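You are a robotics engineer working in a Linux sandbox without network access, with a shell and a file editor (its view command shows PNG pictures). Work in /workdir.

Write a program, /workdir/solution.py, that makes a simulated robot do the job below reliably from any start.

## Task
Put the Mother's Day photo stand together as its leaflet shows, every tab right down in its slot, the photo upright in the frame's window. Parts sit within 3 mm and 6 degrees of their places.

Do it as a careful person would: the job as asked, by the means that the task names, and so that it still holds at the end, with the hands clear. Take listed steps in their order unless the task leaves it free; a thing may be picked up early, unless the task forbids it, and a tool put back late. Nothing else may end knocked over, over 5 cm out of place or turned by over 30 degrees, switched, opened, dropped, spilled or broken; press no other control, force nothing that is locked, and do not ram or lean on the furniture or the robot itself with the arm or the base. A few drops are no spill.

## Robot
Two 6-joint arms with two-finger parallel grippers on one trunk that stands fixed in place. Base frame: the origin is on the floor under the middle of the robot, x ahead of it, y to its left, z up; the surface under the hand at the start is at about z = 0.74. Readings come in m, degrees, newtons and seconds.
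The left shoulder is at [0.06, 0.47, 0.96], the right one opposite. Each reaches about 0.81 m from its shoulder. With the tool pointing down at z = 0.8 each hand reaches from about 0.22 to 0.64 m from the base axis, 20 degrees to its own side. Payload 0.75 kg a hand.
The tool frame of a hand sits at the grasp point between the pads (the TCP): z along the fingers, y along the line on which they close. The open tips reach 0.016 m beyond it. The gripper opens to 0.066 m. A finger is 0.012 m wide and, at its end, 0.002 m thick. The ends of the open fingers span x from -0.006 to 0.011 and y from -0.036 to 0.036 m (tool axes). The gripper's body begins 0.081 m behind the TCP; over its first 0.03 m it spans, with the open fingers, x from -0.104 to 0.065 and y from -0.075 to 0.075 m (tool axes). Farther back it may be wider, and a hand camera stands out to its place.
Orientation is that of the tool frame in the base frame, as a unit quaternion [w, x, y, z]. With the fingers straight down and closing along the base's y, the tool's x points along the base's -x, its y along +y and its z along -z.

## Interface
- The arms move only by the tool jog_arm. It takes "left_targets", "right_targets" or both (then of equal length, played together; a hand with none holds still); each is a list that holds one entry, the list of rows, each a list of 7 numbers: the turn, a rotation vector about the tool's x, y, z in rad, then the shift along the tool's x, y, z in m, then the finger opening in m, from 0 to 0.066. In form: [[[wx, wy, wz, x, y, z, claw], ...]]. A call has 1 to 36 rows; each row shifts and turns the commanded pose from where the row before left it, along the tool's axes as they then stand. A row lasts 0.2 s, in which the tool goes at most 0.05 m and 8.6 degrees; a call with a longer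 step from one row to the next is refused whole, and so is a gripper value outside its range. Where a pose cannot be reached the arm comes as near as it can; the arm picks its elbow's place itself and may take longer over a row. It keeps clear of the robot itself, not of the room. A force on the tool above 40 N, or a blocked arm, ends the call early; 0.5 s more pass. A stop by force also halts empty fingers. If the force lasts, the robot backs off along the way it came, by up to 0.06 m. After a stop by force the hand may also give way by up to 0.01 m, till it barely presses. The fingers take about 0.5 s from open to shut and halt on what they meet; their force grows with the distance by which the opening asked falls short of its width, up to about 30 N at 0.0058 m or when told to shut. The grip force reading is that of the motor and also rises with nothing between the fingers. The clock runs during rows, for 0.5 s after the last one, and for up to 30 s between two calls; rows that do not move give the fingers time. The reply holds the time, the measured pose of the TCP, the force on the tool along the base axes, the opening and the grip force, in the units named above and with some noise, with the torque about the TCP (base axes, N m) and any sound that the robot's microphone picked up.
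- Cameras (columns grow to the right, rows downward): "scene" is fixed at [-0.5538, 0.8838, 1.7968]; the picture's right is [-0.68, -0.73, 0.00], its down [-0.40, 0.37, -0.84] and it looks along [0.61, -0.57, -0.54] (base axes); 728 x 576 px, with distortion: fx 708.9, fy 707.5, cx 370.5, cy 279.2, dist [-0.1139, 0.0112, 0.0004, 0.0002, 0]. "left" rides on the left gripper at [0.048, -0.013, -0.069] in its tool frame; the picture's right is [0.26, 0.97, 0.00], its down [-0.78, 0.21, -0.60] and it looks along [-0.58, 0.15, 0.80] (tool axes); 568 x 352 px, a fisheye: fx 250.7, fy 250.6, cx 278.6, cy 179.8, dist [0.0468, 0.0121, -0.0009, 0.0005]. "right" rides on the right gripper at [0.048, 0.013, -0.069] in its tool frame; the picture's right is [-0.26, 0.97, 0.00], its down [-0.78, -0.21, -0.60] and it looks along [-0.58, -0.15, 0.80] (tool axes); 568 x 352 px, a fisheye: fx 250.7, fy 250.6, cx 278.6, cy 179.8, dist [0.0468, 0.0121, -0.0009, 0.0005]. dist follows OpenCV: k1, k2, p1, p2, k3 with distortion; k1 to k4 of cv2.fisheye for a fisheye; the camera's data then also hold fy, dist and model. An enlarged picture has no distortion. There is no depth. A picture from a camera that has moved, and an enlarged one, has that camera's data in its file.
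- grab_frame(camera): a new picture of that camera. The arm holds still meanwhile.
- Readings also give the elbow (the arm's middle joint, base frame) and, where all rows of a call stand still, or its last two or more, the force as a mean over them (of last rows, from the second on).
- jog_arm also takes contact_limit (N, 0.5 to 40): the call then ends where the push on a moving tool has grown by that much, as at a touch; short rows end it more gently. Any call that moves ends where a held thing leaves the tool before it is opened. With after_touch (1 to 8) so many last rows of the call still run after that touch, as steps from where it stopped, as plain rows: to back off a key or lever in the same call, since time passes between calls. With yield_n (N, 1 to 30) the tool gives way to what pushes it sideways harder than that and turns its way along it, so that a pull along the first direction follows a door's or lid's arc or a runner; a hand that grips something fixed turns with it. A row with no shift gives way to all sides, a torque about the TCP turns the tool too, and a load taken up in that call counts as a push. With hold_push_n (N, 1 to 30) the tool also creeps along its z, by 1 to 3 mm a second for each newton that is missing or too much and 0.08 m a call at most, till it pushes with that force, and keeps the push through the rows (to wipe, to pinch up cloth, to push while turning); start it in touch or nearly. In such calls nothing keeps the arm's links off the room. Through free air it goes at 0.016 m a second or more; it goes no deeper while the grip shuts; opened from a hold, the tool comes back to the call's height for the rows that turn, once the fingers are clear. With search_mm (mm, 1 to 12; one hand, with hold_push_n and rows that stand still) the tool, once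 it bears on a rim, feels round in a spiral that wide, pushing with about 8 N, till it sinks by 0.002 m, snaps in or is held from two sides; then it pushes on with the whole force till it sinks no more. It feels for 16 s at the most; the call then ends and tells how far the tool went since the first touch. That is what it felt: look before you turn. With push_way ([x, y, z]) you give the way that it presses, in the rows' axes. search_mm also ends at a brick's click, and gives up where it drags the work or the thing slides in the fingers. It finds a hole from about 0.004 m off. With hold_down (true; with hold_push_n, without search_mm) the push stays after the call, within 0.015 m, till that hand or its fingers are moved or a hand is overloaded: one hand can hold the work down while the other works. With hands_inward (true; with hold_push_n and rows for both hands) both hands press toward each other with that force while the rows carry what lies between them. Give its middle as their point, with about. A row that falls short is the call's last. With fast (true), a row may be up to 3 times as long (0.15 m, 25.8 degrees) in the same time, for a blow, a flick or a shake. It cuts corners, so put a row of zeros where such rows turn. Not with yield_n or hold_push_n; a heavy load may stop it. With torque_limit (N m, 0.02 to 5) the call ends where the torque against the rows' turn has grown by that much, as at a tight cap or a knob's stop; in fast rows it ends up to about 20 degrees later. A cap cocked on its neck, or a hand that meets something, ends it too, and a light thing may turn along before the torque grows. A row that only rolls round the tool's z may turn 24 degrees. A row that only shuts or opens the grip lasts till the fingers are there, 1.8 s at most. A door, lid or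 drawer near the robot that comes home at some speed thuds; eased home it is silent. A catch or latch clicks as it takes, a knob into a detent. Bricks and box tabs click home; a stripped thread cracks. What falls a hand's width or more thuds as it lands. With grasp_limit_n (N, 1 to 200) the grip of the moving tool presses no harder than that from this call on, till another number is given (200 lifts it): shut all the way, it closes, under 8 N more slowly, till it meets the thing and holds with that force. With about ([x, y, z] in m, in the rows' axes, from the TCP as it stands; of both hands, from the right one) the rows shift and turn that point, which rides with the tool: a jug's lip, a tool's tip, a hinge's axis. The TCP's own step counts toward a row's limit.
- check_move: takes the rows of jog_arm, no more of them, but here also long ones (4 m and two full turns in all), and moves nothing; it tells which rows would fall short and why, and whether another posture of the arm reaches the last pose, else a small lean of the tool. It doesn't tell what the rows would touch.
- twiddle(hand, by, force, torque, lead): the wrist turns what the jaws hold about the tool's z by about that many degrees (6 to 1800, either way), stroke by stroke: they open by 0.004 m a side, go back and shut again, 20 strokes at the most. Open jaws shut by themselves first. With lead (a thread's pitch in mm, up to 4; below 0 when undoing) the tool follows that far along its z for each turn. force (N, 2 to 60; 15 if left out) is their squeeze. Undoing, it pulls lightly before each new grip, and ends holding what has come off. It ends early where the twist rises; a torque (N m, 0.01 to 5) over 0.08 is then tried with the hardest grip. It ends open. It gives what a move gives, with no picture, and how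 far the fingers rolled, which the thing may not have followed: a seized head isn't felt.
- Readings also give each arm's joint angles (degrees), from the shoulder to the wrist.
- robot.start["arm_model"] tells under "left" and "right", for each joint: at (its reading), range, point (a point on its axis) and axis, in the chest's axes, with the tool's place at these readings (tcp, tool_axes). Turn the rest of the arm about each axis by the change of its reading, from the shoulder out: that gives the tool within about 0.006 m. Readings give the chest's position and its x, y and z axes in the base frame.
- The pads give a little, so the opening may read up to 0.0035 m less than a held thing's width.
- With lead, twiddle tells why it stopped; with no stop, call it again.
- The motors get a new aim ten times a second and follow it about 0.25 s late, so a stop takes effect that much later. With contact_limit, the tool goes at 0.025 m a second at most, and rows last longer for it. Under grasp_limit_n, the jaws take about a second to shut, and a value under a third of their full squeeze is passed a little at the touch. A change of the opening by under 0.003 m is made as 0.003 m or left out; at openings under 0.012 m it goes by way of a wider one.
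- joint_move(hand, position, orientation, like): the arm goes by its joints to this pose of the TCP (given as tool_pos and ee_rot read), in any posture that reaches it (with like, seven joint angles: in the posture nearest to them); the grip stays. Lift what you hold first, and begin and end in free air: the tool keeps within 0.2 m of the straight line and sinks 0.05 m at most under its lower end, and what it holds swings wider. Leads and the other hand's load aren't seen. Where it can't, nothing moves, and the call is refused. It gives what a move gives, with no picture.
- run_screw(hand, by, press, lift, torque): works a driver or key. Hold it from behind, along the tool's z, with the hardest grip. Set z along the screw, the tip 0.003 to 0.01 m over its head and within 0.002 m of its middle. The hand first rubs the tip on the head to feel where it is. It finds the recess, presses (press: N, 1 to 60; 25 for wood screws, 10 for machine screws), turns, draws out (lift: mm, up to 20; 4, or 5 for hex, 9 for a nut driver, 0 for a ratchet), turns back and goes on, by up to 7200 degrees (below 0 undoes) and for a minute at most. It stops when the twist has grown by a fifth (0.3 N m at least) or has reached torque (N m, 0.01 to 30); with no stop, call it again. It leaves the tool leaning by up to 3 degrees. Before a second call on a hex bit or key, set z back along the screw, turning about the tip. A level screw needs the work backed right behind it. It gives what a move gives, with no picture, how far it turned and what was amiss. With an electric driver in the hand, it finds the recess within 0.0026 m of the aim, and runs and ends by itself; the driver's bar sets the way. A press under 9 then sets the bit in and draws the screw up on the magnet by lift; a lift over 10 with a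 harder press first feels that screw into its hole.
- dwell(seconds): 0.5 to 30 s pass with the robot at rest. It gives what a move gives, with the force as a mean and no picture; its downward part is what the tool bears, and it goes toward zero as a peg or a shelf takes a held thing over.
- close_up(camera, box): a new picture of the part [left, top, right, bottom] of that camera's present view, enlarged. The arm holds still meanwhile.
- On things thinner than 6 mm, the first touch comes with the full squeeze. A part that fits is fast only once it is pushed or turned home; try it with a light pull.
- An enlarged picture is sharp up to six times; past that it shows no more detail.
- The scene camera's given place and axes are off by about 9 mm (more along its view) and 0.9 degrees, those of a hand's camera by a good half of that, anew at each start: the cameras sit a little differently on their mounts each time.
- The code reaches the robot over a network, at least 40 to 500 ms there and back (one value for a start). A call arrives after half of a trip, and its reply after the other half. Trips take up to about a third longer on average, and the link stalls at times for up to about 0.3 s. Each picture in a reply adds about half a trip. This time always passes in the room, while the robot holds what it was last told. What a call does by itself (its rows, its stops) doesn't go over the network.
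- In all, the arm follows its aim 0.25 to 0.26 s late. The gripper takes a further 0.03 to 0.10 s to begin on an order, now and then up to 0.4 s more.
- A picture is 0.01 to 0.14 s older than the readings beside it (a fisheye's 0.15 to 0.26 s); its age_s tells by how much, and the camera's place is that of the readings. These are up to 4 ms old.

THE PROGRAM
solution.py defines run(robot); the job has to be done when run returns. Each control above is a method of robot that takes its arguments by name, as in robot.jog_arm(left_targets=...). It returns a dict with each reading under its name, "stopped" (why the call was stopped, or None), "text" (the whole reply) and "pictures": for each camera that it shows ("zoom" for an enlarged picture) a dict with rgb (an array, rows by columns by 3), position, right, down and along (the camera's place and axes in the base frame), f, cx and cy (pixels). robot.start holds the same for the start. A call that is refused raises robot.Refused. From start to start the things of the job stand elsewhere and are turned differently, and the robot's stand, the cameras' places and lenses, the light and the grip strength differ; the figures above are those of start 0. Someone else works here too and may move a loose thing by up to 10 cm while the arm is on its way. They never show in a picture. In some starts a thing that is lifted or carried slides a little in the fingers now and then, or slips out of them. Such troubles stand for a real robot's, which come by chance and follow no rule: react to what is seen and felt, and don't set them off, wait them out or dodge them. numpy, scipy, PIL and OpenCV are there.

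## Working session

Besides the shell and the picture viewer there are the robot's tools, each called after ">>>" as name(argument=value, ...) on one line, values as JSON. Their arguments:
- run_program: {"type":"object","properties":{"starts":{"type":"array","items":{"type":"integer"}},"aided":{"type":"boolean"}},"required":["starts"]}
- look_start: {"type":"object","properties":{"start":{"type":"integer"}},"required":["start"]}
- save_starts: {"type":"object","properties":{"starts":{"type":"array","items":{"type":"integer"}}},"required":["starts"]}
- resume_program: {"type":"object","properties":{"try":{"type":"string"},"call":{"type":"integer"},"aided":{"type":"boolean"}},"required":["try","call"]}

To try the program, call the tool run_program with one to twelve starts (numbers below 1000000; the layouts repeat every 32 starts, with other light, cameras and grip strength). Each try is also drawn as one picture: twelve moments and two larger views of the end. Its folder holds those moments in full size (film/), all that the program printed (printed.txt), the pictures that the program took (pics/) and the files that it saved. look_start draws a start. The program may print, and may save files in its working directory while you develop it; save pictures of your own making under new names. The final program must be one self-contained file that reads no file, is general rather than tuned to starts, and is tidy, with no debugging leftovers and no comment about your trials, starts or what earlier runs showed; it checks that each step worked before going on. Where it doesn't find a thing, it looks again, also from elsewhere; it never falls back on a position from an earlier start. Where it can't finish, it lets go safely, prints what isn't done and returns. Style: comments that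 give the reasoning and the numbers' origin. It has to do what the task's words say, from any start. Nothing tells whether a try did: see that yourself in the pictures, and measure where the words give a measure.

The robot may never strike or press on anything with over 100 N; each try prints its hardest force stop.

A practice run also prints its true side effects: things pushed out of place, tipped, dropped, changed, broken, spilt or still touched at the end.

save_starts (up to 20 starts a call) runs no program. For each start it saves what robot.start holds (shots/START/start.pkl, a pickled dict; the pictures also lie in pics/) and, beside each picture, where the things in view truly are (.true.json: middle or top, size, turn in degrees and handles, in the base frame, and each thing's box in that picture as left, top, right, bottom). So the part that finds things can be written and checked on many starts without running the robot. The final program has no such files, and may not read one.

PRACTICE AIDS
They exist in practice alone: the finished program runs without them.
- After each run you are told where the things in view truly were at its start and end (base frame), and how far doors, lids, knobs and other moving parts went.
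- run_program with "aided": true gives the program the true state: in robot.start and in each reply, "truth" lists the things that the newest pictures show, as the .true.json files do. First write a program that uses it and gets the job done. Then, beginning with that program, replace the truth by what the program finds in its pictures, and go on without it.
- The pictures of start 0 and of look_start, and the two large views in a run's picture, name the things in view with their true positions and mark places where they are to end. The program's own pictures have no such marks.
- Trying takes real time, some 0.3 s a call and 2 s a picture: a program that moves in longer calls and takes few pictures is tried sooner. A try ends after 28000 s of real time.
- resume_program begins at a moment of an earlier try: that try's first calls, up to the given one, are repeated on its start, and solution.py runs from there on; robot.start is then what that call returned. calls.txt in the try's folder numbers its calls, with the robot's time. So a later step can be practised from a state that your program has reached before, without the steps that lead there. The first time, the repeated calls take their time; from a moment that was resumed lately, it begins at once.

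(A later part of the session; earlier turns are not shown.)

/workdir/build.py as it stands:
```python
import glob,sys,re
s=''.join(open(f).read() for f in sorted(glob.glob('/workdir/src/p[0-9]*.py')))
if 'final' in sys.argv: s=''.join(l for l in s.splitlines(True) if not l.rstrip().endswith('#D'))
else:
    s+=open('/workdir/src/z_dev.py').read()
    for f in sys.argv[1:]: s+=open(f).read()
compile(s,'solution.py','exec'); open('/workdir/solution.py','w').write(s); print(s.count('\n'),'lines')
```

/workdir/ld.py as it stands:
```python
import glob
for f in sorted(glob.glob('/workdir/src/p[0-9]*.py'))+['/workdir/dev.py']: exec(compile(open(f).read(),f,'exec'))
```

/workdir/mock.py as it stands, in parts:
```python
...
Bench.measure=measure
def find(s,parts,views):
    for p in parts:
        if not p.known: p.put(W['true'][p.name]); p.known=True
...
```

```bash
cd /workdir && sleep 420; cat /tmp/mA.txt /tmp/mB.txt | cut -c1-220
```

```text
25 42 1s Traceback (most recent call last):
  File "/workdir/mock.py", line 58, in play
    try: run(r)
         ~~~^^^
  File "/workdir/src/p7_job.py", line 431, in run
    job.assemble()
    ~~~~~~~~~~~~^^
  File "/workdir/src/p7_job.py", line 407, in assemble
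    self.find(missing, self.survey(), least)
    ~~~~~~~~~^^^^^^^^^^^^^^^^^^^^^^^^^^^^^^^
TypeError: find() takes 3 positional arguments but 4 were given
 
28 42 1s Traceback (most recent call last):
  File "/workdir/mock.py", line 58, in play
    try: run(r)
         ~~~^^^
  File "/workdir/src/p7_job.py", line 431, in run
    job.assemble()
    ~~~~~~~~~~~~^^
  File "/workdir/src/p7_job.py", line 407, in assemble
    self.find(missing, self.survey(), least)
    ~~~~~~~~~^^^^^^^^^^^^^^^^^^^^^^^^^^^^^^^
TypeError: find() takes 3 positional arguments but 4 were given
 
0 42 1s Traceback (most recent call last):
  File "/workdir/mock.py", line 58, in play
    try: run(r)
         ~~~^^^
  File "/workdir/src/p7_job.py", line 431, in run
    job.assemble()
    ~~~~~~~~~~~~^^
  File "/workdir/src/p7_job.py", line 407, in assemble
    self.find(missing, self.survey(), least)
    ~~~~~~~~~^^^^^^^^^^^^^^^^^^^^^^^^^^^^^^^
TypeError: find() takes 3 positional arguments but 4 were given
 
2 42 1s Traceback (most recent call last):
  File "/workdir/mock.py", line 58, in play
    try: run(r)
         ~~~^^^
  File "/workdir/src/p7_job.py", line 431, in run
    job.assemble()
    ~~~~~~~~~~~~^^
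  File "/workdir/src/p7_job.py", line 407, in assemble
    self.find(missing, self.survey(), least)
    ~~~~~~~~~^^^^^^^^^^^^^^^^^^^^^^^^^^^^^^^
TypeError: find() takes 3 positional arguments but 4 were given
 
3 42 1s Traceback (most recent call last):
  File "/workdir/mock.py", line 58, in play
    try: run(r)
         ~~~^^^
  File "/workdir/src/p7_job.py", line 431, in run
    job.assemble()
    ~~~~~~~~~~~~^^
  File "/workdir/src/p7_job.py", line 407, in assemble
    self.find(missing, self.survey(), least)
    ~~~~~~~~~^^^^^^^^^^^^^^^^^^^^^^^^^^^^^^^
TypeError: find() takes 3 positional arguments but 4 were given
 
4 42 1s Traceback (most recent call last):
  File "/workdir/mock.py", line 58, in play
    try: run(r)
         ~~~^^^
  File "/workdir/src/p7_job.py", line 431, in run
    job.assemble()
    ~~~~~~~~~~~~^^
  File "/workdir/src/p7_job.py", line 407, in assemble
    self.find(missing, self.survey(), least)
    ~~~~~~~~~^^^^^^^^^^^^^^^^^^^^^^^^^^^^^^^
TypeError: find() takes 3 positional arguments but 4 were given
 
18 42 1s Traceback (most recent call last):
  File "/workdir/mock.py", line 58, in play
    try: run(r)
         ~~~^^^
  File "/workdir/src/p7_job.py", line 431, in run
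    job.assemble()
    ~~~~~~~~~~~~^^
  File "/workdir/src/p7_job.py", line 407, in assemble
    self.find(missing, self.survey(), least)
    ~~~~~~~~~^^^^^^^^^^^^^^^^^^^^^^^^^^^^^^^
TypeError: find() takes 3 positional arguments but 4 were given
 
31 42 1s Traceback (most recent call last):
  File "/workdir/mock.py", line 58, in play
    try: run(r)
         ~~~^^^
  File "/workdir/src/p7_job.py", line 431, in run
    job.assemble()
    ~~~~~~~~~~~~^^
  File "/workdir/src/p7_job.py", line 407, in assemble
    self.find(missing, self.survey(), least)
    ~~~~~~~~~^^^^^^^^^^^^^^^^^^^^^^^^^^^^^^^
TypeError: find() takes 3 positional arguments but 4 were given
 
7 43 1s Traceback (most recent call last):
  File "/workdir/mock.py", line 58, in play
    try: run(r)
         ~~~^^^
  File "/workdir/src/p7_job.py", line 431, in run
    job.assemble()
    ~~~~~~~~~~~~^^
  File "/workdir/src/p7_job.py", line 407, in assemble
    self.find(missing, self.survey(), least)
    ~~~~~~~~~^^^^^^^^^^^^^^^^^^^^^^^^^^^^^^^
TypeError: find() takes 3 positional arguments but 4 were given
 
21 42 1s Traceback (most recent call last):
  File "/workdir/mock.py", line 58, in play
    try: run(r)
         ~~~^^^
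  File "/workdir/src/p7_job.py", line 431, in run
    job.assemble()
    ~~~~~~~~~~~~^^
  File "/workdir/src/p7_job.py", line 407, in assemble
    self.find(missing, self.survey(), least)
    ~~~~~~~~~^^^^^^^^^^^^^^^^^^^^^^^^^^^^^^^
TypeError: find() takes 3 positional arguments but 4 were given
 
15 42 1s Traceback (most recent call last):
  File "/workdir/mock.py", line 58, in play
    try: run(r)
         ~~~^^^
  File "/workdir/src/p7_job.py", line 431, in run
    job.assemble()
    ~~~~~~~~~~~~^^
  File "/workdir/src/p7_job.py", line 407, in assemble
    self.find(missing, self.survey(), least)
    ~~~~~~~~~^^^^^^^^^^^^^^^^^^^^^^^^^^^^^^^
TypeError: find() takes 3 positional arguments but 4 were given
 
23 42 1s Traceback (most recent call last):
  File "/workdir/mock.py", line 58, in play
    try: run(r)
         ~~~^^^
  File "/workdir/src/p7_job.py", line 431, in run
    job.assemble()
    ~~~~~~~~~~~~^^
  File "/workdir/src/p7_job.py", line 407, in assemble
    self.find(missing, self.survey(), least)
    ~~~~~~~~~^^^^^^^^^^^^^^^^^^^^^^^^^^^^^^^
TypeError: find() takes 3 positional arguments but 4 were given
 
29 42 1s Traceback (most recent call last):
  File "/workdir/mock.py", line 58, in play
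    try: run(r)
         ~~~^^^
  File "/workdir/src/p7_job.py", line 431, in run
    job.assemble()
    ~~~~~~~~~~~~^^
  File "/workdir/src/p7_job.py", line 407, in assemble
    self.find(missing, self.survey(), least)
    ~~~~~~~~~^^^^^^^^^^^^^^^^^^^^^^^^^^^^^^^
TypeError: find() takes 3 positional arguments but 4 were given
 
16 40 1s Traceback (most recent call last):
  File "/workdir/mock.py", line 58, in play
    try: run(r)
         ~~~^^^
  File "/workdir/src/p7_job.py", line 431, in run
    job.assemble()
    ~~~~~~~~~~~~^^
  File "/workdir/src/p7_job.py", line 407, in assemble
    self.find(missing, self.survey(), least)
    ~~~~~~~~~^^^^^^^^^^^^^^^^^^^^^^^^^^^^^^^
TypeError: find() takes 3 positional arguments but 4 were given
 
12 39 1s Traceback (most recent call last):
  File "/workdir/mock.py", line 58, in play
    try: run(r)
         ~~~^^^
  File "/workdir/src/p7_job.py", line 431, in run
    job.assemble()
    ~~~~~~~~~~~~^^
  File "/workdir/src/p7_job.py", line 407, in assemble
    self.find(missing, self.survey(), least)
    ~~~~~~~~~^^^^^^^^^^^^^^^^^^^^^^^^^^^^^^^
TypeError: find() takes 3 positional arguments but 4 were given
 
```

```bash
cd /workdir && sed -i 's/^def find(s,parts,views):/def find(s,parts,views,least=None):/' mock.py && export OMP_NUM_THREADS=1 && (timeout 570 python3 mock.py 25 28 0 2 3 4 18 31 > /tmp/mA.txt 2>&1 & timeout 570 python3 mock.py 7 21 15 23 29 16 12 > /tmp/mB.txt 2>&1 ; wait) ; cat /tmp/mA.txt /tmp/mB.txt | cut -c1-220 | head -40
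```

```text
25 590 41s ok 
28 584 53s ok 
0 622 65s ok 
2 591 55s ok 
3 596 42s ok 
4 652 51s ok 
18 618 45s ok 
31 654 71s ok 
7 558 40s ok 
21 619 42s ok 
15 637 46s ok 
23 648 85s ok 
29 677 53s ok 
16 669 79s ok {'the right arm has no free way': 1}
12 555 61s ok 
```

```bash
cd /workdir && cat src/p6_bench.py src/p5_plan.py
```

```text
# ---------------------------------------------------------------- looking

PARKED = np.array([0, -25, 115, 0, 70, 0]) * DEG  # drawn in and high up, beside the mat

UNSEEN = [Body('loose parts', ROOM[0].shape, shift(Z * 0.09))]  # a rose on end is that high

IN_SOCKET = spread(1.5, np.array([0.4, 0.4, 2]))  # the doubt about a part that stands in a socket

CLEAR, FAINT = 0.1, 0.005  # merits of a sighting; a faint one is worth a closer look if there is no other

# Places (x, y) that each hand looks at in turn. The first ones have many edges round them.
SURVEY = {'left': [(0, 60), (-40, 200), (-60, 0), (70, 130), (-140, 120), (70, 20), (-130, 300), (-20, -60)],
          'right': [(0, -100), (-50, -230), (-60, -20), (70, -130), (-140, -150), (40, -360), (-130, -370), (-20, 50)]}


class Bench:
    """What is known of the table, the parts and the arms, and the ways of looking at them."""

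    def __init__(self, robot):
        self.robot, self.parts, self.random = robot, kit(), np.random.default_rng(0)
        self.base = self.parts[0]
        self.place_robot(np.eye(4))

    def place_robot(self, board):
        self.arms = [Arm(self.robot, side, board) for side in ('left', 'right')]
        self.room = ROOM + [Body('deck', DECK, inv(board))]

    def other(self, arm):
        return self.arms[arm is self.arms[0]]

    def things(self, *without):
        """All that stands still."""
        held = [arm.held for arm in self.arms]
        return BOARD + self.room + [part for part in self.parts if part.known and part not in (*held, *without)]

    def obstacles(self, arm, *without):
        other = self.other(arm)
        return self.things(*without) + other.loaded(other.joints)

    def go(self, arm, postures, more=()):
        """Takes the first of the postures that has room and a free way to it. `more` is space to keep out of, or to
        get out of."""
        obstacles = self.obstacles(arm)
        roomy = (joints for joints in postures
                 if clearance(arm.loaded(joints), obstacles + list(more), 0.1) > arm.caution(joints))
        obstacles += [body for body in more if clearance(arm.loaded(arm.joints), [body]) > 0.01]
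        for joints in itertools.islice(roomy, 8):
            stops = route(arm, joints, obstacles)
            if stops:
                return arm.travel(stops)
        raise Trouble(f'the {arm.side} arm has no free way')

    def go_to(self, arm, tool):
        stops = route(arm, arm.reach(tool), self.obstacles(arm))
        if not stops:
            raise Trouble(f'the {arm.side} arm has no free way')
        arm.travel(stops)

    def park(self, arm):
        if sweep(arm.joints, PARKED) > 0.05:
            self.go(arm, [PARKED])

    def find_room(self):
        """Finds the board and the leaflet, to a few cm, with the scene camera."""
        data = self.robot.start['pictures']['scene']
        for _ in range(3):
            view = View([Picture(data)], camera_pose(data), self.arms[0].bodies() + self.arms[1].bodies() + self.room[-1:])
            seen = find_board(view, self.parts)
            if seen:
                board = view.pose @ inv(seen.pose)  # any tilt in this is the camera's
                self.place_robot(pose(rot(rotvec(board) * Z), apply(board, Z * MAT_TOP * MM) * (1, 1, 0)))
                self.room += find_leaflet([seen], self.things())
                return
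            data = self.robot.grab_frame(camera='scene')['pictures']['scene']
        raise Trouble('the board was not found')

    def look(self, arm, points=None):
        """A view from a hand's camera, with a close-up of the points if there are any. The camera finds its own
        pose from the board's edges, and the arm's calibration learns from that."""
        wide = Picture(self.robot.grab_frame(camera=arm.side)['pictures'][arm.side])
        view = View([wide], arm.true.camera(arm.joints), self.robot_parts(arm))
        view.balance(self.things())
        doubt = 2 * arm.true.doubt(arm.joints)
        if len(arm.true.sights) < 4:  # the base slides when parts are put in, so it is a landmark only at first
            view = lock_on(view, self.things(), doubt)
            for doubt in spread(2, 10), spread(0.7, 4):
                fit = self.find_camera(view, BOARD + [self.base], doubt)
        else:
            fit = self.find_camera(view, BOARD, doubt)
        if fit:
            arm.true.learn(arm.joints, view.pose, fit.info)
        view.robot_parts = self.robot_parts(arm)
        if points is not None:
            view.pictures += self.close_up(arm, view, points).pictures
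        return view

    def close_up(self, arm, view, points):
        """A new, enlarged view of the points, from where the arm has taken a wide one."""
        wide, pictures = view.pictures[0], []
        box = wide.box_round(apply(inv(view.pose), points))
        if box:
            pictures = [Picture(self.robot.close_up(camera=arm.side, box=box)['pictures']['zoom'])]
            pictures[0].tint = wide.tint
        return View(pictures, view.pose, self.robot_parts(arm))

    def robot_parts(self, arm):
        """What the arm's camera may see of the robot."""
        return arm.bodies()[:4] + self.other(arm).bodies()

    def scenery(self):
        return self.things() + [arm.held for arm in self.arms if arm.held]

    def find_camera(self, view, landmarks, doubt):
        """Corrects the view's pose. Right fits find some 90 % of the edges, wrong ones under 50 %."""
        fit = Fit([view], landmarks, self.scenery(), view.pose, doubt)
        if fit.share < 0.55:
            return None
        view.pose = inv(fit.moved) @ view.pose
        return fit

    def survey(self):
        """Looks the table over with both hands, in the postures about which their calibration knows least."""
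        views = [self.look(arm) for arm in self.arms]
        for arm in self.arms:
            self.park(self.other(arm))
            for x, y in SURVEY[arm.side]:
                places = viewpoints(arm, spot(x, y, MAT_TOP)[:3, 3], (0.2, 0.36), (45, 90), self.random, 60)
                postures = [self.random.choice(postures) for _, postures in places]
                self.go(arm, sorted(postures, key=lambda joints: -np.linalg.det(arm.true.doubt(joints))), UNSEEN)
                views.append(self.look(arm))
        return views

    def find(self, parts, views, least=CLEAR):
        """Seeks the parts all over the table in these views. The likeliest sighting is given out first, so that
        no part is taken for another."""
        bodies = self.things()
        evidence = [Evidence(view, view.pictures[0], bodies) for view in views]
        places = lattice(range(-250, 300, 8), range(-620, 600, 8), 0, [0])
        above = Z * 8  # so high that the rays are as good as plumb
        rays = unit(places[:, :3, 3] + Z * MAT_TOP * MM - above)
        places[:, :3, 3] = above + rays * cast(BOARD + ROOM[:1] + [self.base], above, rays)[0][:, None]
        found = [(*sighting, kind) for kind in dict.fromkeys(part.kind for part in parts)
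                 for sighting in sightings(kind, evidence, bodies, places)]
        for merit, at, kind in sorted(found, key=lambda sighting: -sighting[0]):
            missing = [part for part in parts if part.kind is kind and not part.known]
            if missing and merit > least and all(norm(part.middle - apply(at, kind.middle)) > 0.014
                                                for part in self.parts if part.known):
                missing[0].put(at)
                missing[0].known = True

    def move(self, part, by):
        """Notes that a part has moved, and with it all that sits in it."""
        part.put(by @ part.pose)
        for guest in self.parts:
            if guest.socket and guest.socket.host is part:
                self.move(guest, by)

    def measure(self, part, views, doubt, frame=None):
        """Fits the part's pose to the views, from a guess with this doubt in this frame (else the board's axes at
        the part's origin). Tells whether the part was seen there, or gives None if it would be hidden."""
        frame = shift(part.pose[:3, 3]) if frame is None else frame
        if part.kind.round:  # its spin doesn't show
            axis = part.pose[:3, 2] @ frame[:3, :3]
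            across = np.eye(3) - 0.99 * np.outer(axis, axis)
            doubt = doubt.copy()
            doubt[:3, :3] = across @ doubt[:3, :3] @ across
        fit = Fit(views, [part], self.scenery(), frame, doubt, spacing=5)
        seen = bool(fit.share > (0.45 if part.kind.round else 0.55)) if fit.count > 12 else None
        if seen:
            self.move(part, fit.moved)
        return seen

    def find_base(self, views, doubt):
        """Tells whether the base shows, and notes where it has slid to. A low view shows little of the board and may
        be some mm off, so each is then made true at the base."""
        seen = self.measure(self.base, views, doubt)
        for view in views if seen else ():
            self.find_camera(view, [self.base], spread(0.03, 2))
        return seen

    def watch(self, arm, sets, more, unlike=(), heights=(8, 60)):
        """Brings the arm's camera to where it sees most of each of these sets of points. One picture tells distance
        to a few mm only, so a further one should look across the lines of sight of the views that it is `unlike`."""
        target, bodies, rated = np.vstack(sets).mean(0), self.scenery() + self.other(arm).bodies(), []
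        for place, postures in viewpoints(arm, target, (0.13, 0.36), heights, self.random, 200):
            merit = 3 * np.mean([np.sqrt(in_sight(place, points, bodies).mean()) for points in sets])
            merit -= 2 * norm(place - target)
            merit += 3 * min([0.75] + [norm(np.cross(unit(view.pose[:3, 3] - target), unit(place - target)))
                                       for view in unlike])
            rated += [(merit - 0.4 * sweep(joints, arm.joints), joints) for joints in postures]
        self.go(arm, [joints for _, joints in sorted(rated, key=lambda pair: -pair[0])], more)

    def look_round(self, points, count=3):
        """Views of some points from several sides, by the nearer hand."""
        arm, views = min(self.arms, key=lambda arm: norm(arm.true.shoulder[:3, 3] - points.mean(0))), []
        self.park(self.other(arm))
        for _ in range(count):
            self.watch(arm, [points[::len(points) // 40 + 1]], UNSEEN, views, (15, 85))
            views.append(self.look(arm, np.r_[points, points.mean(0) + np.r_[np.eye(3), -np.eye(3)] * 0.045]))
        return views

    def fills_window(self, photo):
        """Down in its pocket the photo shows no edge. Its grass then fills the foot of the window, and has far less
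        blue in it than the frame's back or the photo's white border."""
        points = apply(photo.pose, np.array([(-1.3, y, 14) for y in range(-4, 22, 2)]) * MM)
        view, = self.look_round(points, 1)
        picture = view.pictures[-1]
        tones = tone(picture.sample(picture.project(apply(inv(view.pose), points))[None]))[0] - picture.tint
        note('window', np.median(tones, 0))  #D
        return np.median(tones[:, 2]) < -0.2

    def sees_rose(self, arm):
        """Whether a hand's camera shows the bloom in its fingers. That may be in deep shade, so only the hue counts.
        Wood is reddish too, but has less blue in it."""
        picture = self.look(arm).pictures[0]
        patch = apply(arm.hold, arm.held.kind.heart) + lattice(range(-5, 6), range(-5, 6), 0, [0])[:, :3, 3]
        rgb = picture.sample(picture.project(apply(inv(arm.true.lens), patch))[None])[0]
        light, red, blue = (tone(rgb, floor=2) - picture.tint).T
        petals, calyx, hollow = (red > 0.3) & (blue > -0.25), (red < -0.3) & (blue < -0.3), light < np.log(12)
        note('holding', np.mean(petals | calyx | hollow), arm.drive.width / MM)  #D
        return np.mean(petals | calyx | hollow) > 0.4

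    def stands_in(self, part, socket, views):
        """Fits the part to the views at whatever depth in a socket suits them best, and tells whether it is there."""
        others = [body for body in self.scenery() if body is not part]
        guesses = [socket.pose(sunk) for sunk in np.arange(socket.depth, 0, -0.006)]
        best = max((Fit(views, [Body(part.name, part.shape, at)], others, at, IN_SOCKET, spacing=5) for at in guesses),
                   key=lambda fit: fit.found - fit.count / 2)
        part.put(best.moved @ best.frame)
        return bool(self.measure(part, views, IN_SOCKET))

    def seek(self, part, at):
        """Looks for a part about a pose: in a socket there, or else lying loose."""
        part.put(at)
        part.known = True  # the hands keep off the place meanwhile
        part.settle()
        if part.kind is PHOTO and part.socket is part.home and self.fills_window(part):
            return
        views = self.look_round(apply(at, part.shape.dots))
        self.find_base(views, level_spread(1.5, 3))
        # Roses creep, so loose neighbours are sought anew as well.
        near = [other for other in self.parts[1:] if other is not part and other.known and not other.socket
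                and norm(other.middle - part.middle) < 0.09]
        if not any(self.stands_in(part, socket, views) for socket in dict.fromkeys(part.visited)
                   if socket.depth and norm(socket.seat[:2, 3] - at[:2, 3]) < 0.03):
            for each in part, *near:
                each.known, each.socket = False, None
            self.find([part, *near], views)
            for other in near:
                other.known = True

    def locate(self, part):
        """Makes sure of where a part is: it looks where the part should be, then where it has been, then everywhere."""
        places = []
        for at in [part.pose] * part.known + [socket.seat for socket in part.visited[:-3:-1]]:
            if all(norm(at[:3, 3] - place) > 0.04 for place in places):
                places.append(at[:3, 3])
                self.seek(part, at)
                if part.known:
                    return part.settle()
        self.find([part], self.survey(), FAINT)
        raise Trouble(f"the {part.name} is {'elsewhere' if part.known else 'nowhere to be seen'}")

    def inspect(self):
        """Looks the stand over: where the base is, and whether each part still sits in its place."""
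        base, standing = self.base, [part for part in self.parts[1:] if part.socket is part.home]
        views = self.look_round(np.vstack([apply(part.pose, part.shape.corners) for part in (base, *standing)]))
        if not self.find_base(views, level_spread(5, 8)):
            evidence = [Evidence(view, view.pictures[0], BOARD + self.room) for view in views]
            poses = base.pose @ lattice(range(-110, 111, 10), range(-110, 111, 10), 0, range(-30, 31, 10))
            best = poses[sum(seen.score(base.shape, poses) for seen in evidence).argmax()]
            self.move(base, best @ inv(base.pose))
            if not self.find_base(views, level_spread(5, 8)):
                raise Trouble('the base is not to be seen')
        for part in standing:
            seen = part.kind is PHOTO or self.measure(part, views, IN_SOCKET)
            part.settle()
            if seen is False:
                part.socket = None
        note('INSPECT', [part.name for part in standing if not part.socket])  #D


# ---------------------------------------------------------------- planning

class Station:
    """One end of a pick and put: the part's turn there, the fingers' opening, and the shift that takes the open
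    hand clear of everything."""

    def __init__(self, turn, opening, away):
        self.turn, self.opening, self.away = turn, opening, away


class Leg:
    """One pick and put."""

    def __init__(self, arm, grip, socket, start, end):
        self.arm, self.grip, self.socket, self.start, self.end = arm, grip, socket, start, end


class Plan:
    """The cheapest way to bring a part home: directly, or by way of one or two stops at which it is gripped anew,
    since no one grip or arm serves for every pair of places.

    `costs` holds a cost for each place, turn of the part, grip and arm. At first it tells only of reach. The
    slower check for room is made just for the entries of the cheapest way, till that way holds good."""

    def __init__(self, part, stops, arms, obstacles, later=None, direct=True):
        """The obstacles may be others `later`, when the part goes home. Unless `direct`, it has to make a stop."""
        kind = part.kind
        self.kind, self.arms, self.sockets = kind, arms, [None, part.home, *stops]
        self.obstacles = [obstacles, later or obstacles] + [obstacles + (later or [])] * len(stops)
        self.places = np.array([part.pose] + [socket.pose(kind.carry) for socket in self.sockets[1:]])
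        self.tools = (self.places[:, None] @ kind.turns)[:, :, None] @ np.array([grip.tool for grip in kind.grips])
        self.costs = np.stack([self.reach_costs(arm) for arm in arms], -1)
        self.stations = {}
        # A further stop costs about as much as an awkward grip, and one in a slot twice that.
        self.tolls = np.array([0, 0] + [3 if stop.depth else 1.5 for stop in stops])
        self.direct = direct
        self.best = self.costs.min(1).reshape(len(self.places), -1)
        self.links = np.array([(self.best + row).min(1) for row in self.best])
        while True:
            self.cost, entries = self.cheapest()
            unchecked = [entry for entry in entries if entry not in self.stations]
            if not unchecked:
                break
            self.check(min(unchecked))
        self.legs = [Leg(arms[put[3]], kind.grips[put[2]], self.sockets[put[0]], self.stations[pick], self.stations[put])
                     for pick, put in zip(entries[::2], entries[1::2])]

    def reach_costs(self, arm):
        joints = arm.true.joints(np.array([self.tools, shift(Z * self.kind.rise) @ self.tools]))
        room = leeway(joints).min(0)
        outline = np.vstack([apply(body.pose, body.shape.corners) for body in hand_bodies(np.eye(4), 0.02)])
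        lowest = (self.tools[..., 2, :3] @ outline.T).min(-1) + self.tools[..., 2, 3]
        cost = (np.exp(-room.clip(0) / (5 * DEG)) + np.exp((30 * DEG - joints[0, ..., 2]) / (18 * DEG))
                + 10 * self.tools[..., 2, 1] ** 2 + np.array([grip.cost for grip in self.kind.grips]) / 2)
        return np.where((room > 0) & (lowest > TABLE_TOP * MM), cost, np.inf)

    def cheapest(self):
        first, last = self.links[0] + self.tolls, self.links[1] + self.tolls
        first[:2] = last[:2] = np.inf
        single, double = first + self.links[1], first[:, None] + self.links + last
        cost, stops = min((self.links[0, 1] if self.direct else np.inf, ()), (single.min(), (single.argmin(),)),
                          (double.min(), divmod(double.argmin(), len(first))))
        entries = []
        for ends in zip((0, *stops), (*stops, 1)) if np.isfinite(cost) else ():
            grip, arm = divmod(self.best[list(ends)].sum(0).argmin(), len(self.arms))
            entries += [(place, self.costs[place, :, grip, arm].argmin(), grip, arm) for place in ends]
        return cost, entries

    def check(self, entry):
        """Adds the cost of scant room, and chooses the opening that leaves the fingers most on both sides."""
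        place, turn, grip, arm = entry
        tool, width, obstacles = self.tools[entry[:3]], self.kind.grips[grip].width, self.obstacles[place]
        part = [Body('part', self.kind.shape, self.places[place] @ self.kind.turns[turn])]
        room, opening = -1, width
        if clearance(hand_bodies(tool, width + 3 * MM), part + obstacles, 0) >= 0:
            room, opening = max((clearance(hand_bodies(tool, opening), obstacles, (opening - width) / 2), opening)
                                for opening in np.minimum(width + np.array([4, 7, 10, 13]) * MM, WIDE_OPEN))

        def gap(by, most, bodies):
            joints = self.arms[arm].true.joints(shift(by) @ tool)
            return clearance(self.arms[arm].bodies(joints, opening), bodies, most) if leeway(joints) > 0 else -1

        for rise in np.arange(0, self.kind.rise, 0.012):
            room = gap(Z * rise, room, obstacles) if room > 0 else room
        # The open hand leaves half upward and half backward, in the plane between its fingers.
        for away in np.outer(np.arange(0.012, 0.16, 0.012), unit(Z - tool[:3, 1] * tool[2, 1] - tool[:3, 2])):
            free = gap(away, 0.012, part + obstacles) if room > 0 else room
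            room = min(room, free)
            if room <= 0 or (free >= 0.012 and norm(away) > 0.04):
                break
        self.stations[entry] = Station(self.kind.turns[turn], opening, away)
        self.costs[entry] += 2.5 * np.exp(-room / (1.5 * MM)) if room > 0 else np.inf
        self.best[place] = self.costs[place].min(0).ravel()
        self.links[place] = self.links[:, place] = (self.best + self.best[place]).min(1)


def viewpoints(arm, target, distances, heights, random, count=120):
    """Places from which the arm's camera can look at a point, each with the postures that do it. `heights` is
    the range of degrees above the level. The point is kept 24 degrees over the picture's middle, clear of the
    fingers."""
    height, round_about = random.uniform(*heights, count) * DEG, random.uniform(0, 2 * np.pi, count)
    rolls = random.uniform(0, 1, (count, 1)) + np.arange(0, 360, 20) * DEG
    angles = np.stack(np.broadcast_arrays(round_about[:, None], np.pi / 2 + height[:, None], rolls), -1)
    turns = Rotation.from_euler('ZYZ', angles.reshape(-1, 3)).as_matrix().reshape(count, -1, 3, 3)
    places = target - turns[:, 0, :, 2] * random.uniform(*distances, (count, 1))
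    cameras = np.zeros(turns.shape[:2] + (4, 4)) + np.eye(4)
    cameras[..., :3, :3], cameras[..., :3, 3] = turns @ rot(-24 * DEG * X), places[:, None]
    joints = arm.true.joints(cameras @ inv(arm.true.lens))
    usable = leeway(joints) > 4 * DEG
    return [(place, postures[good]) for place, postures, good in zip(places, joints, usable) if good.any()]


def in_sight(place, points, bodies):
    """Which of the points show from a place."""
    return cast(bodies, place, unit(points - place))[0] > norm(points - place) - 2 * MM


def stops_for(part, parts, obstacles):
    """Where a part can be left for a moment: in an empty slot that fits or, if it is loose, in the open on the mat."""
    spare = {STRUT: [('dress', 90), ('dress', -90)], LETTER_O: [('right', 0)], LETTER_M: [('right', 0)]}
    spare = [slot(parts[0], *place) for place in spare.get(part.kind, [])]
    stops = [stop for stop in spare if all(norm(other.pose[:2, 3] - stop.pose()[:2, 3]) > 0.01 for other in parts)]
    standing = [body for body in obstacles if body.high[2] > (MAT_TOP + 1) * MM]
    points = np.array(list(itertools.product(range(-160, -95, 15), range(-300, 301, 15), [MAT_TOP + 5]))) * MM
    room = np.min([body.shape.distance(apply(inv(body.pose), points)) for body in standing], 0)
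    for _ in range(3):
        index = (room.clip(0, 0.065) - np.abs(points[:, 1]) / 10).argmax()
        if not part.socket and room[index] > norm(part.shape.high - part.shape.low) / 2 + 5 * MM:
            for rest, yaw in itertools.product(part.kind.rests, range(0, 360, 360 if part.kind is HAT else 30)):
                lying = pose(rot(Z * yaw * DEG)) @ rest
                middle = apply(lying, part.kind.middle)
                stops.append(Socket(MAT, shift([*(points[index] - middle)[:2], MAT_TOP * MM]) @ lying))
        room[norm(points - points[index]) < 0.07] = -1
    return stops
```

```bash
cd /workdir && python3 build.py src/x5.py && cat src/x5.py && cat src/z_dev.py
```

```text
2197 lines

_adv = Job.advance
def _a(s):
    if len(LOG) > 1500: raise SystemError('too long')
    _adv(s)
Job.advance = _a

# ---- development wrapper
import pickle, time, os, traceback
np.set_printoptions(precision=2, suppress=True, linewidth=200)
UNITS = np.r_[[DEG] * 3, [MM] * 3]
NOTES, LOG, STATE = [], [], {'pic': 0}
def note(*a):
    NOTES.append(f'[{len(LOG)}] ' + ' '.join(f'{x:.2f}' if isinstance(x, float) else str(x) for x in a))
JPG = {}
class Rec:
    def __init__(s, robot): s.r, s.start, s.Refused = robot, robot.start, robot.Refused; s.see(robot.start)
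    def see(s, r):
        for t in r.get('truth') or []:
            l = STATE.setdefault('truth', {}).setdefault(t['name'], [])
            if all(norm(np.subtract(t['centre'], u['centre'])) > .005 for u in l): l.append(t)
    def __getattr__(s, n):
        def f(**k):
            t0 = time.time(); r = getattr(s.r, n)(**k); o = dict(r); s.see(r); o['wall'] = time.time() - t0
            o['pictures'] = {c: {a: b for a, b in v.items() if a != 'rgb'} for c, v in (r.get('pictures') or {}).items()}
            LOG.append((n, k, o))
            for v in (r.get('pictures') or {}).values(): v['id'] = len(LOG); JPG[len(LOG)] = cv2.imencode('.jpg', np.uint8(v['rgb']), [1, 92])[1]
            return r
        return f
_pi = Picture.__init__
def _pinit(s, data): _pi(s, data); s.id = data.get('id', 0)
Picture.__init__ = _pinit
FITS = []
def _named(bodies): return [(b.name, SHAPES.index(b.shape), b.pose.copy()) for b in bodies]
SHAPES = [b.shape for b in BOARD + ROOM + kit()] + [LEAFLET, DECK, FINGER_END, FINGER_ROOT, PALM, FORE_LINK, UPPER_LINK]
_fi = Fit.__init__
def _finit(s, views, targets, others, frame, prior, *a, **k):
    rec = dict(call=len(LOG), views=[([(p.id, p.tint) for p in v.pictures], v.pose.copy(), _named(v.robot_parts)) for v in views],
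               targets=_named(targets), others=_named([b for b in others if b not in targets]), frame=frame.copy(), prior=prior, a=a, k=k)
    _fi(s, views, targets, others, frame, prior, *a, **k)
    rec.update(share=s.share, count=s.count, step=s.step); FITS.append(rec)
    if targets[0] is BOARD[0]: note(f'   fit{len(FITS)-1} cam', s.share, s.count, s.step / UNITS)
    elif targets[0].name != 'leaflet': note(f'   fit{len(FITS)-1}', targets[0].name, s.share, s.count, s.step / UNITS)
Fit.__init__ = _finit
MOVES = []
_fo = Drive.follow
def _follow(s, path, learn):
    q0 = s.joints; _fo(s, path, learn); MOVES.append(dict(call=len(LOG), side=s.side, learn=learn, q0=q0, path=np.array(path), q=s.joints, ways=s.ways, lags=s.lags.copy()))
Drive.follow = _follow
def use_truth(job):
    T = STATE.get('truth')
    if not T: return
    O = np.array(T['pocket frame'][0]['centre']) * [1, 1, 0] - [.085, .265, 0]; by = {p.name: p for p in job.parts}
    for n, l in {'little sun hat': ['hat'], 'matchbox planter': ['planter'], 'short paper rose': ['left short rose', 'right short rose'], 'tall paper rose': ['tall rose']}.items():
        for m, t in zip(l, T.get(n, [])[-len(l):]):
            kind = by[m].kind; y = t['yaw'] * DEG
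            R = rot(Z * (y - np.pi / 2)) @ rot(Y * t['tilt'] * DEG) if 'rose' in n else rot(Z * (y + np.pi / 2)) @ rot(Y * t['tilt'] * DEG * (t['tilt'] > 60)) if kind is PLANTER else np.eye(3)
            by[m].put(pose(R, np.array(t['centre']) - O - R @ kind.middle)); by[m].known = True
def _shared(): return [STATE['robot']] + SHAPES + BOARD + ROOM + [p.kind for p in kit()]
def checkpoint(job):
    sh = _shared()
    class P(pickle.Pickler):
        def persistent_id(s, o):
            if isinstance(o, type) and globals().get(o.__name__) is o: return o.__name__
            return next((i for i, x in enumerate(sh) if x is o), None)
    with open(f'state{len(LOG) + STATE.get("base", 0)}.pkl', 'wb') as f: P(f).dump(job)
    note('checkpoint', time.process_time())
_run = run
def run(robot):
    pickle.dump(robot.start, open('start.pkl', 'wb')); STATE['robot'] = Rec(robot); t0 = time.time()
    try: _run(STATE['robot'])
    except Exception: note(traceback.format_exc()); print(traceback.format_exc()[-120:])
    finally:
        open('notes.txt', 'w').write('\n'.join(NOTES) + '\n'); pickle.dump((LOG, FITS, MOVES), open('log.pkl', 'wb'))
        odd = [int(n[1:n.index(']')]) for n in NOTES if any(w in n for w in ('TROUBLE', 'BACK OUT', 'False', "INSPECT ['", 'SWIVEL'))]
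        pickle.dump(dict([(i, j) for i, j in JPG.items() if any(-16 < i - k < 14 for k in odd)][:200]), open('odd.pkl', 'wb'))
        print(len(LOG), 'calls', int(time.time() - t0), 's, cpu', int(time.process_time()))
```

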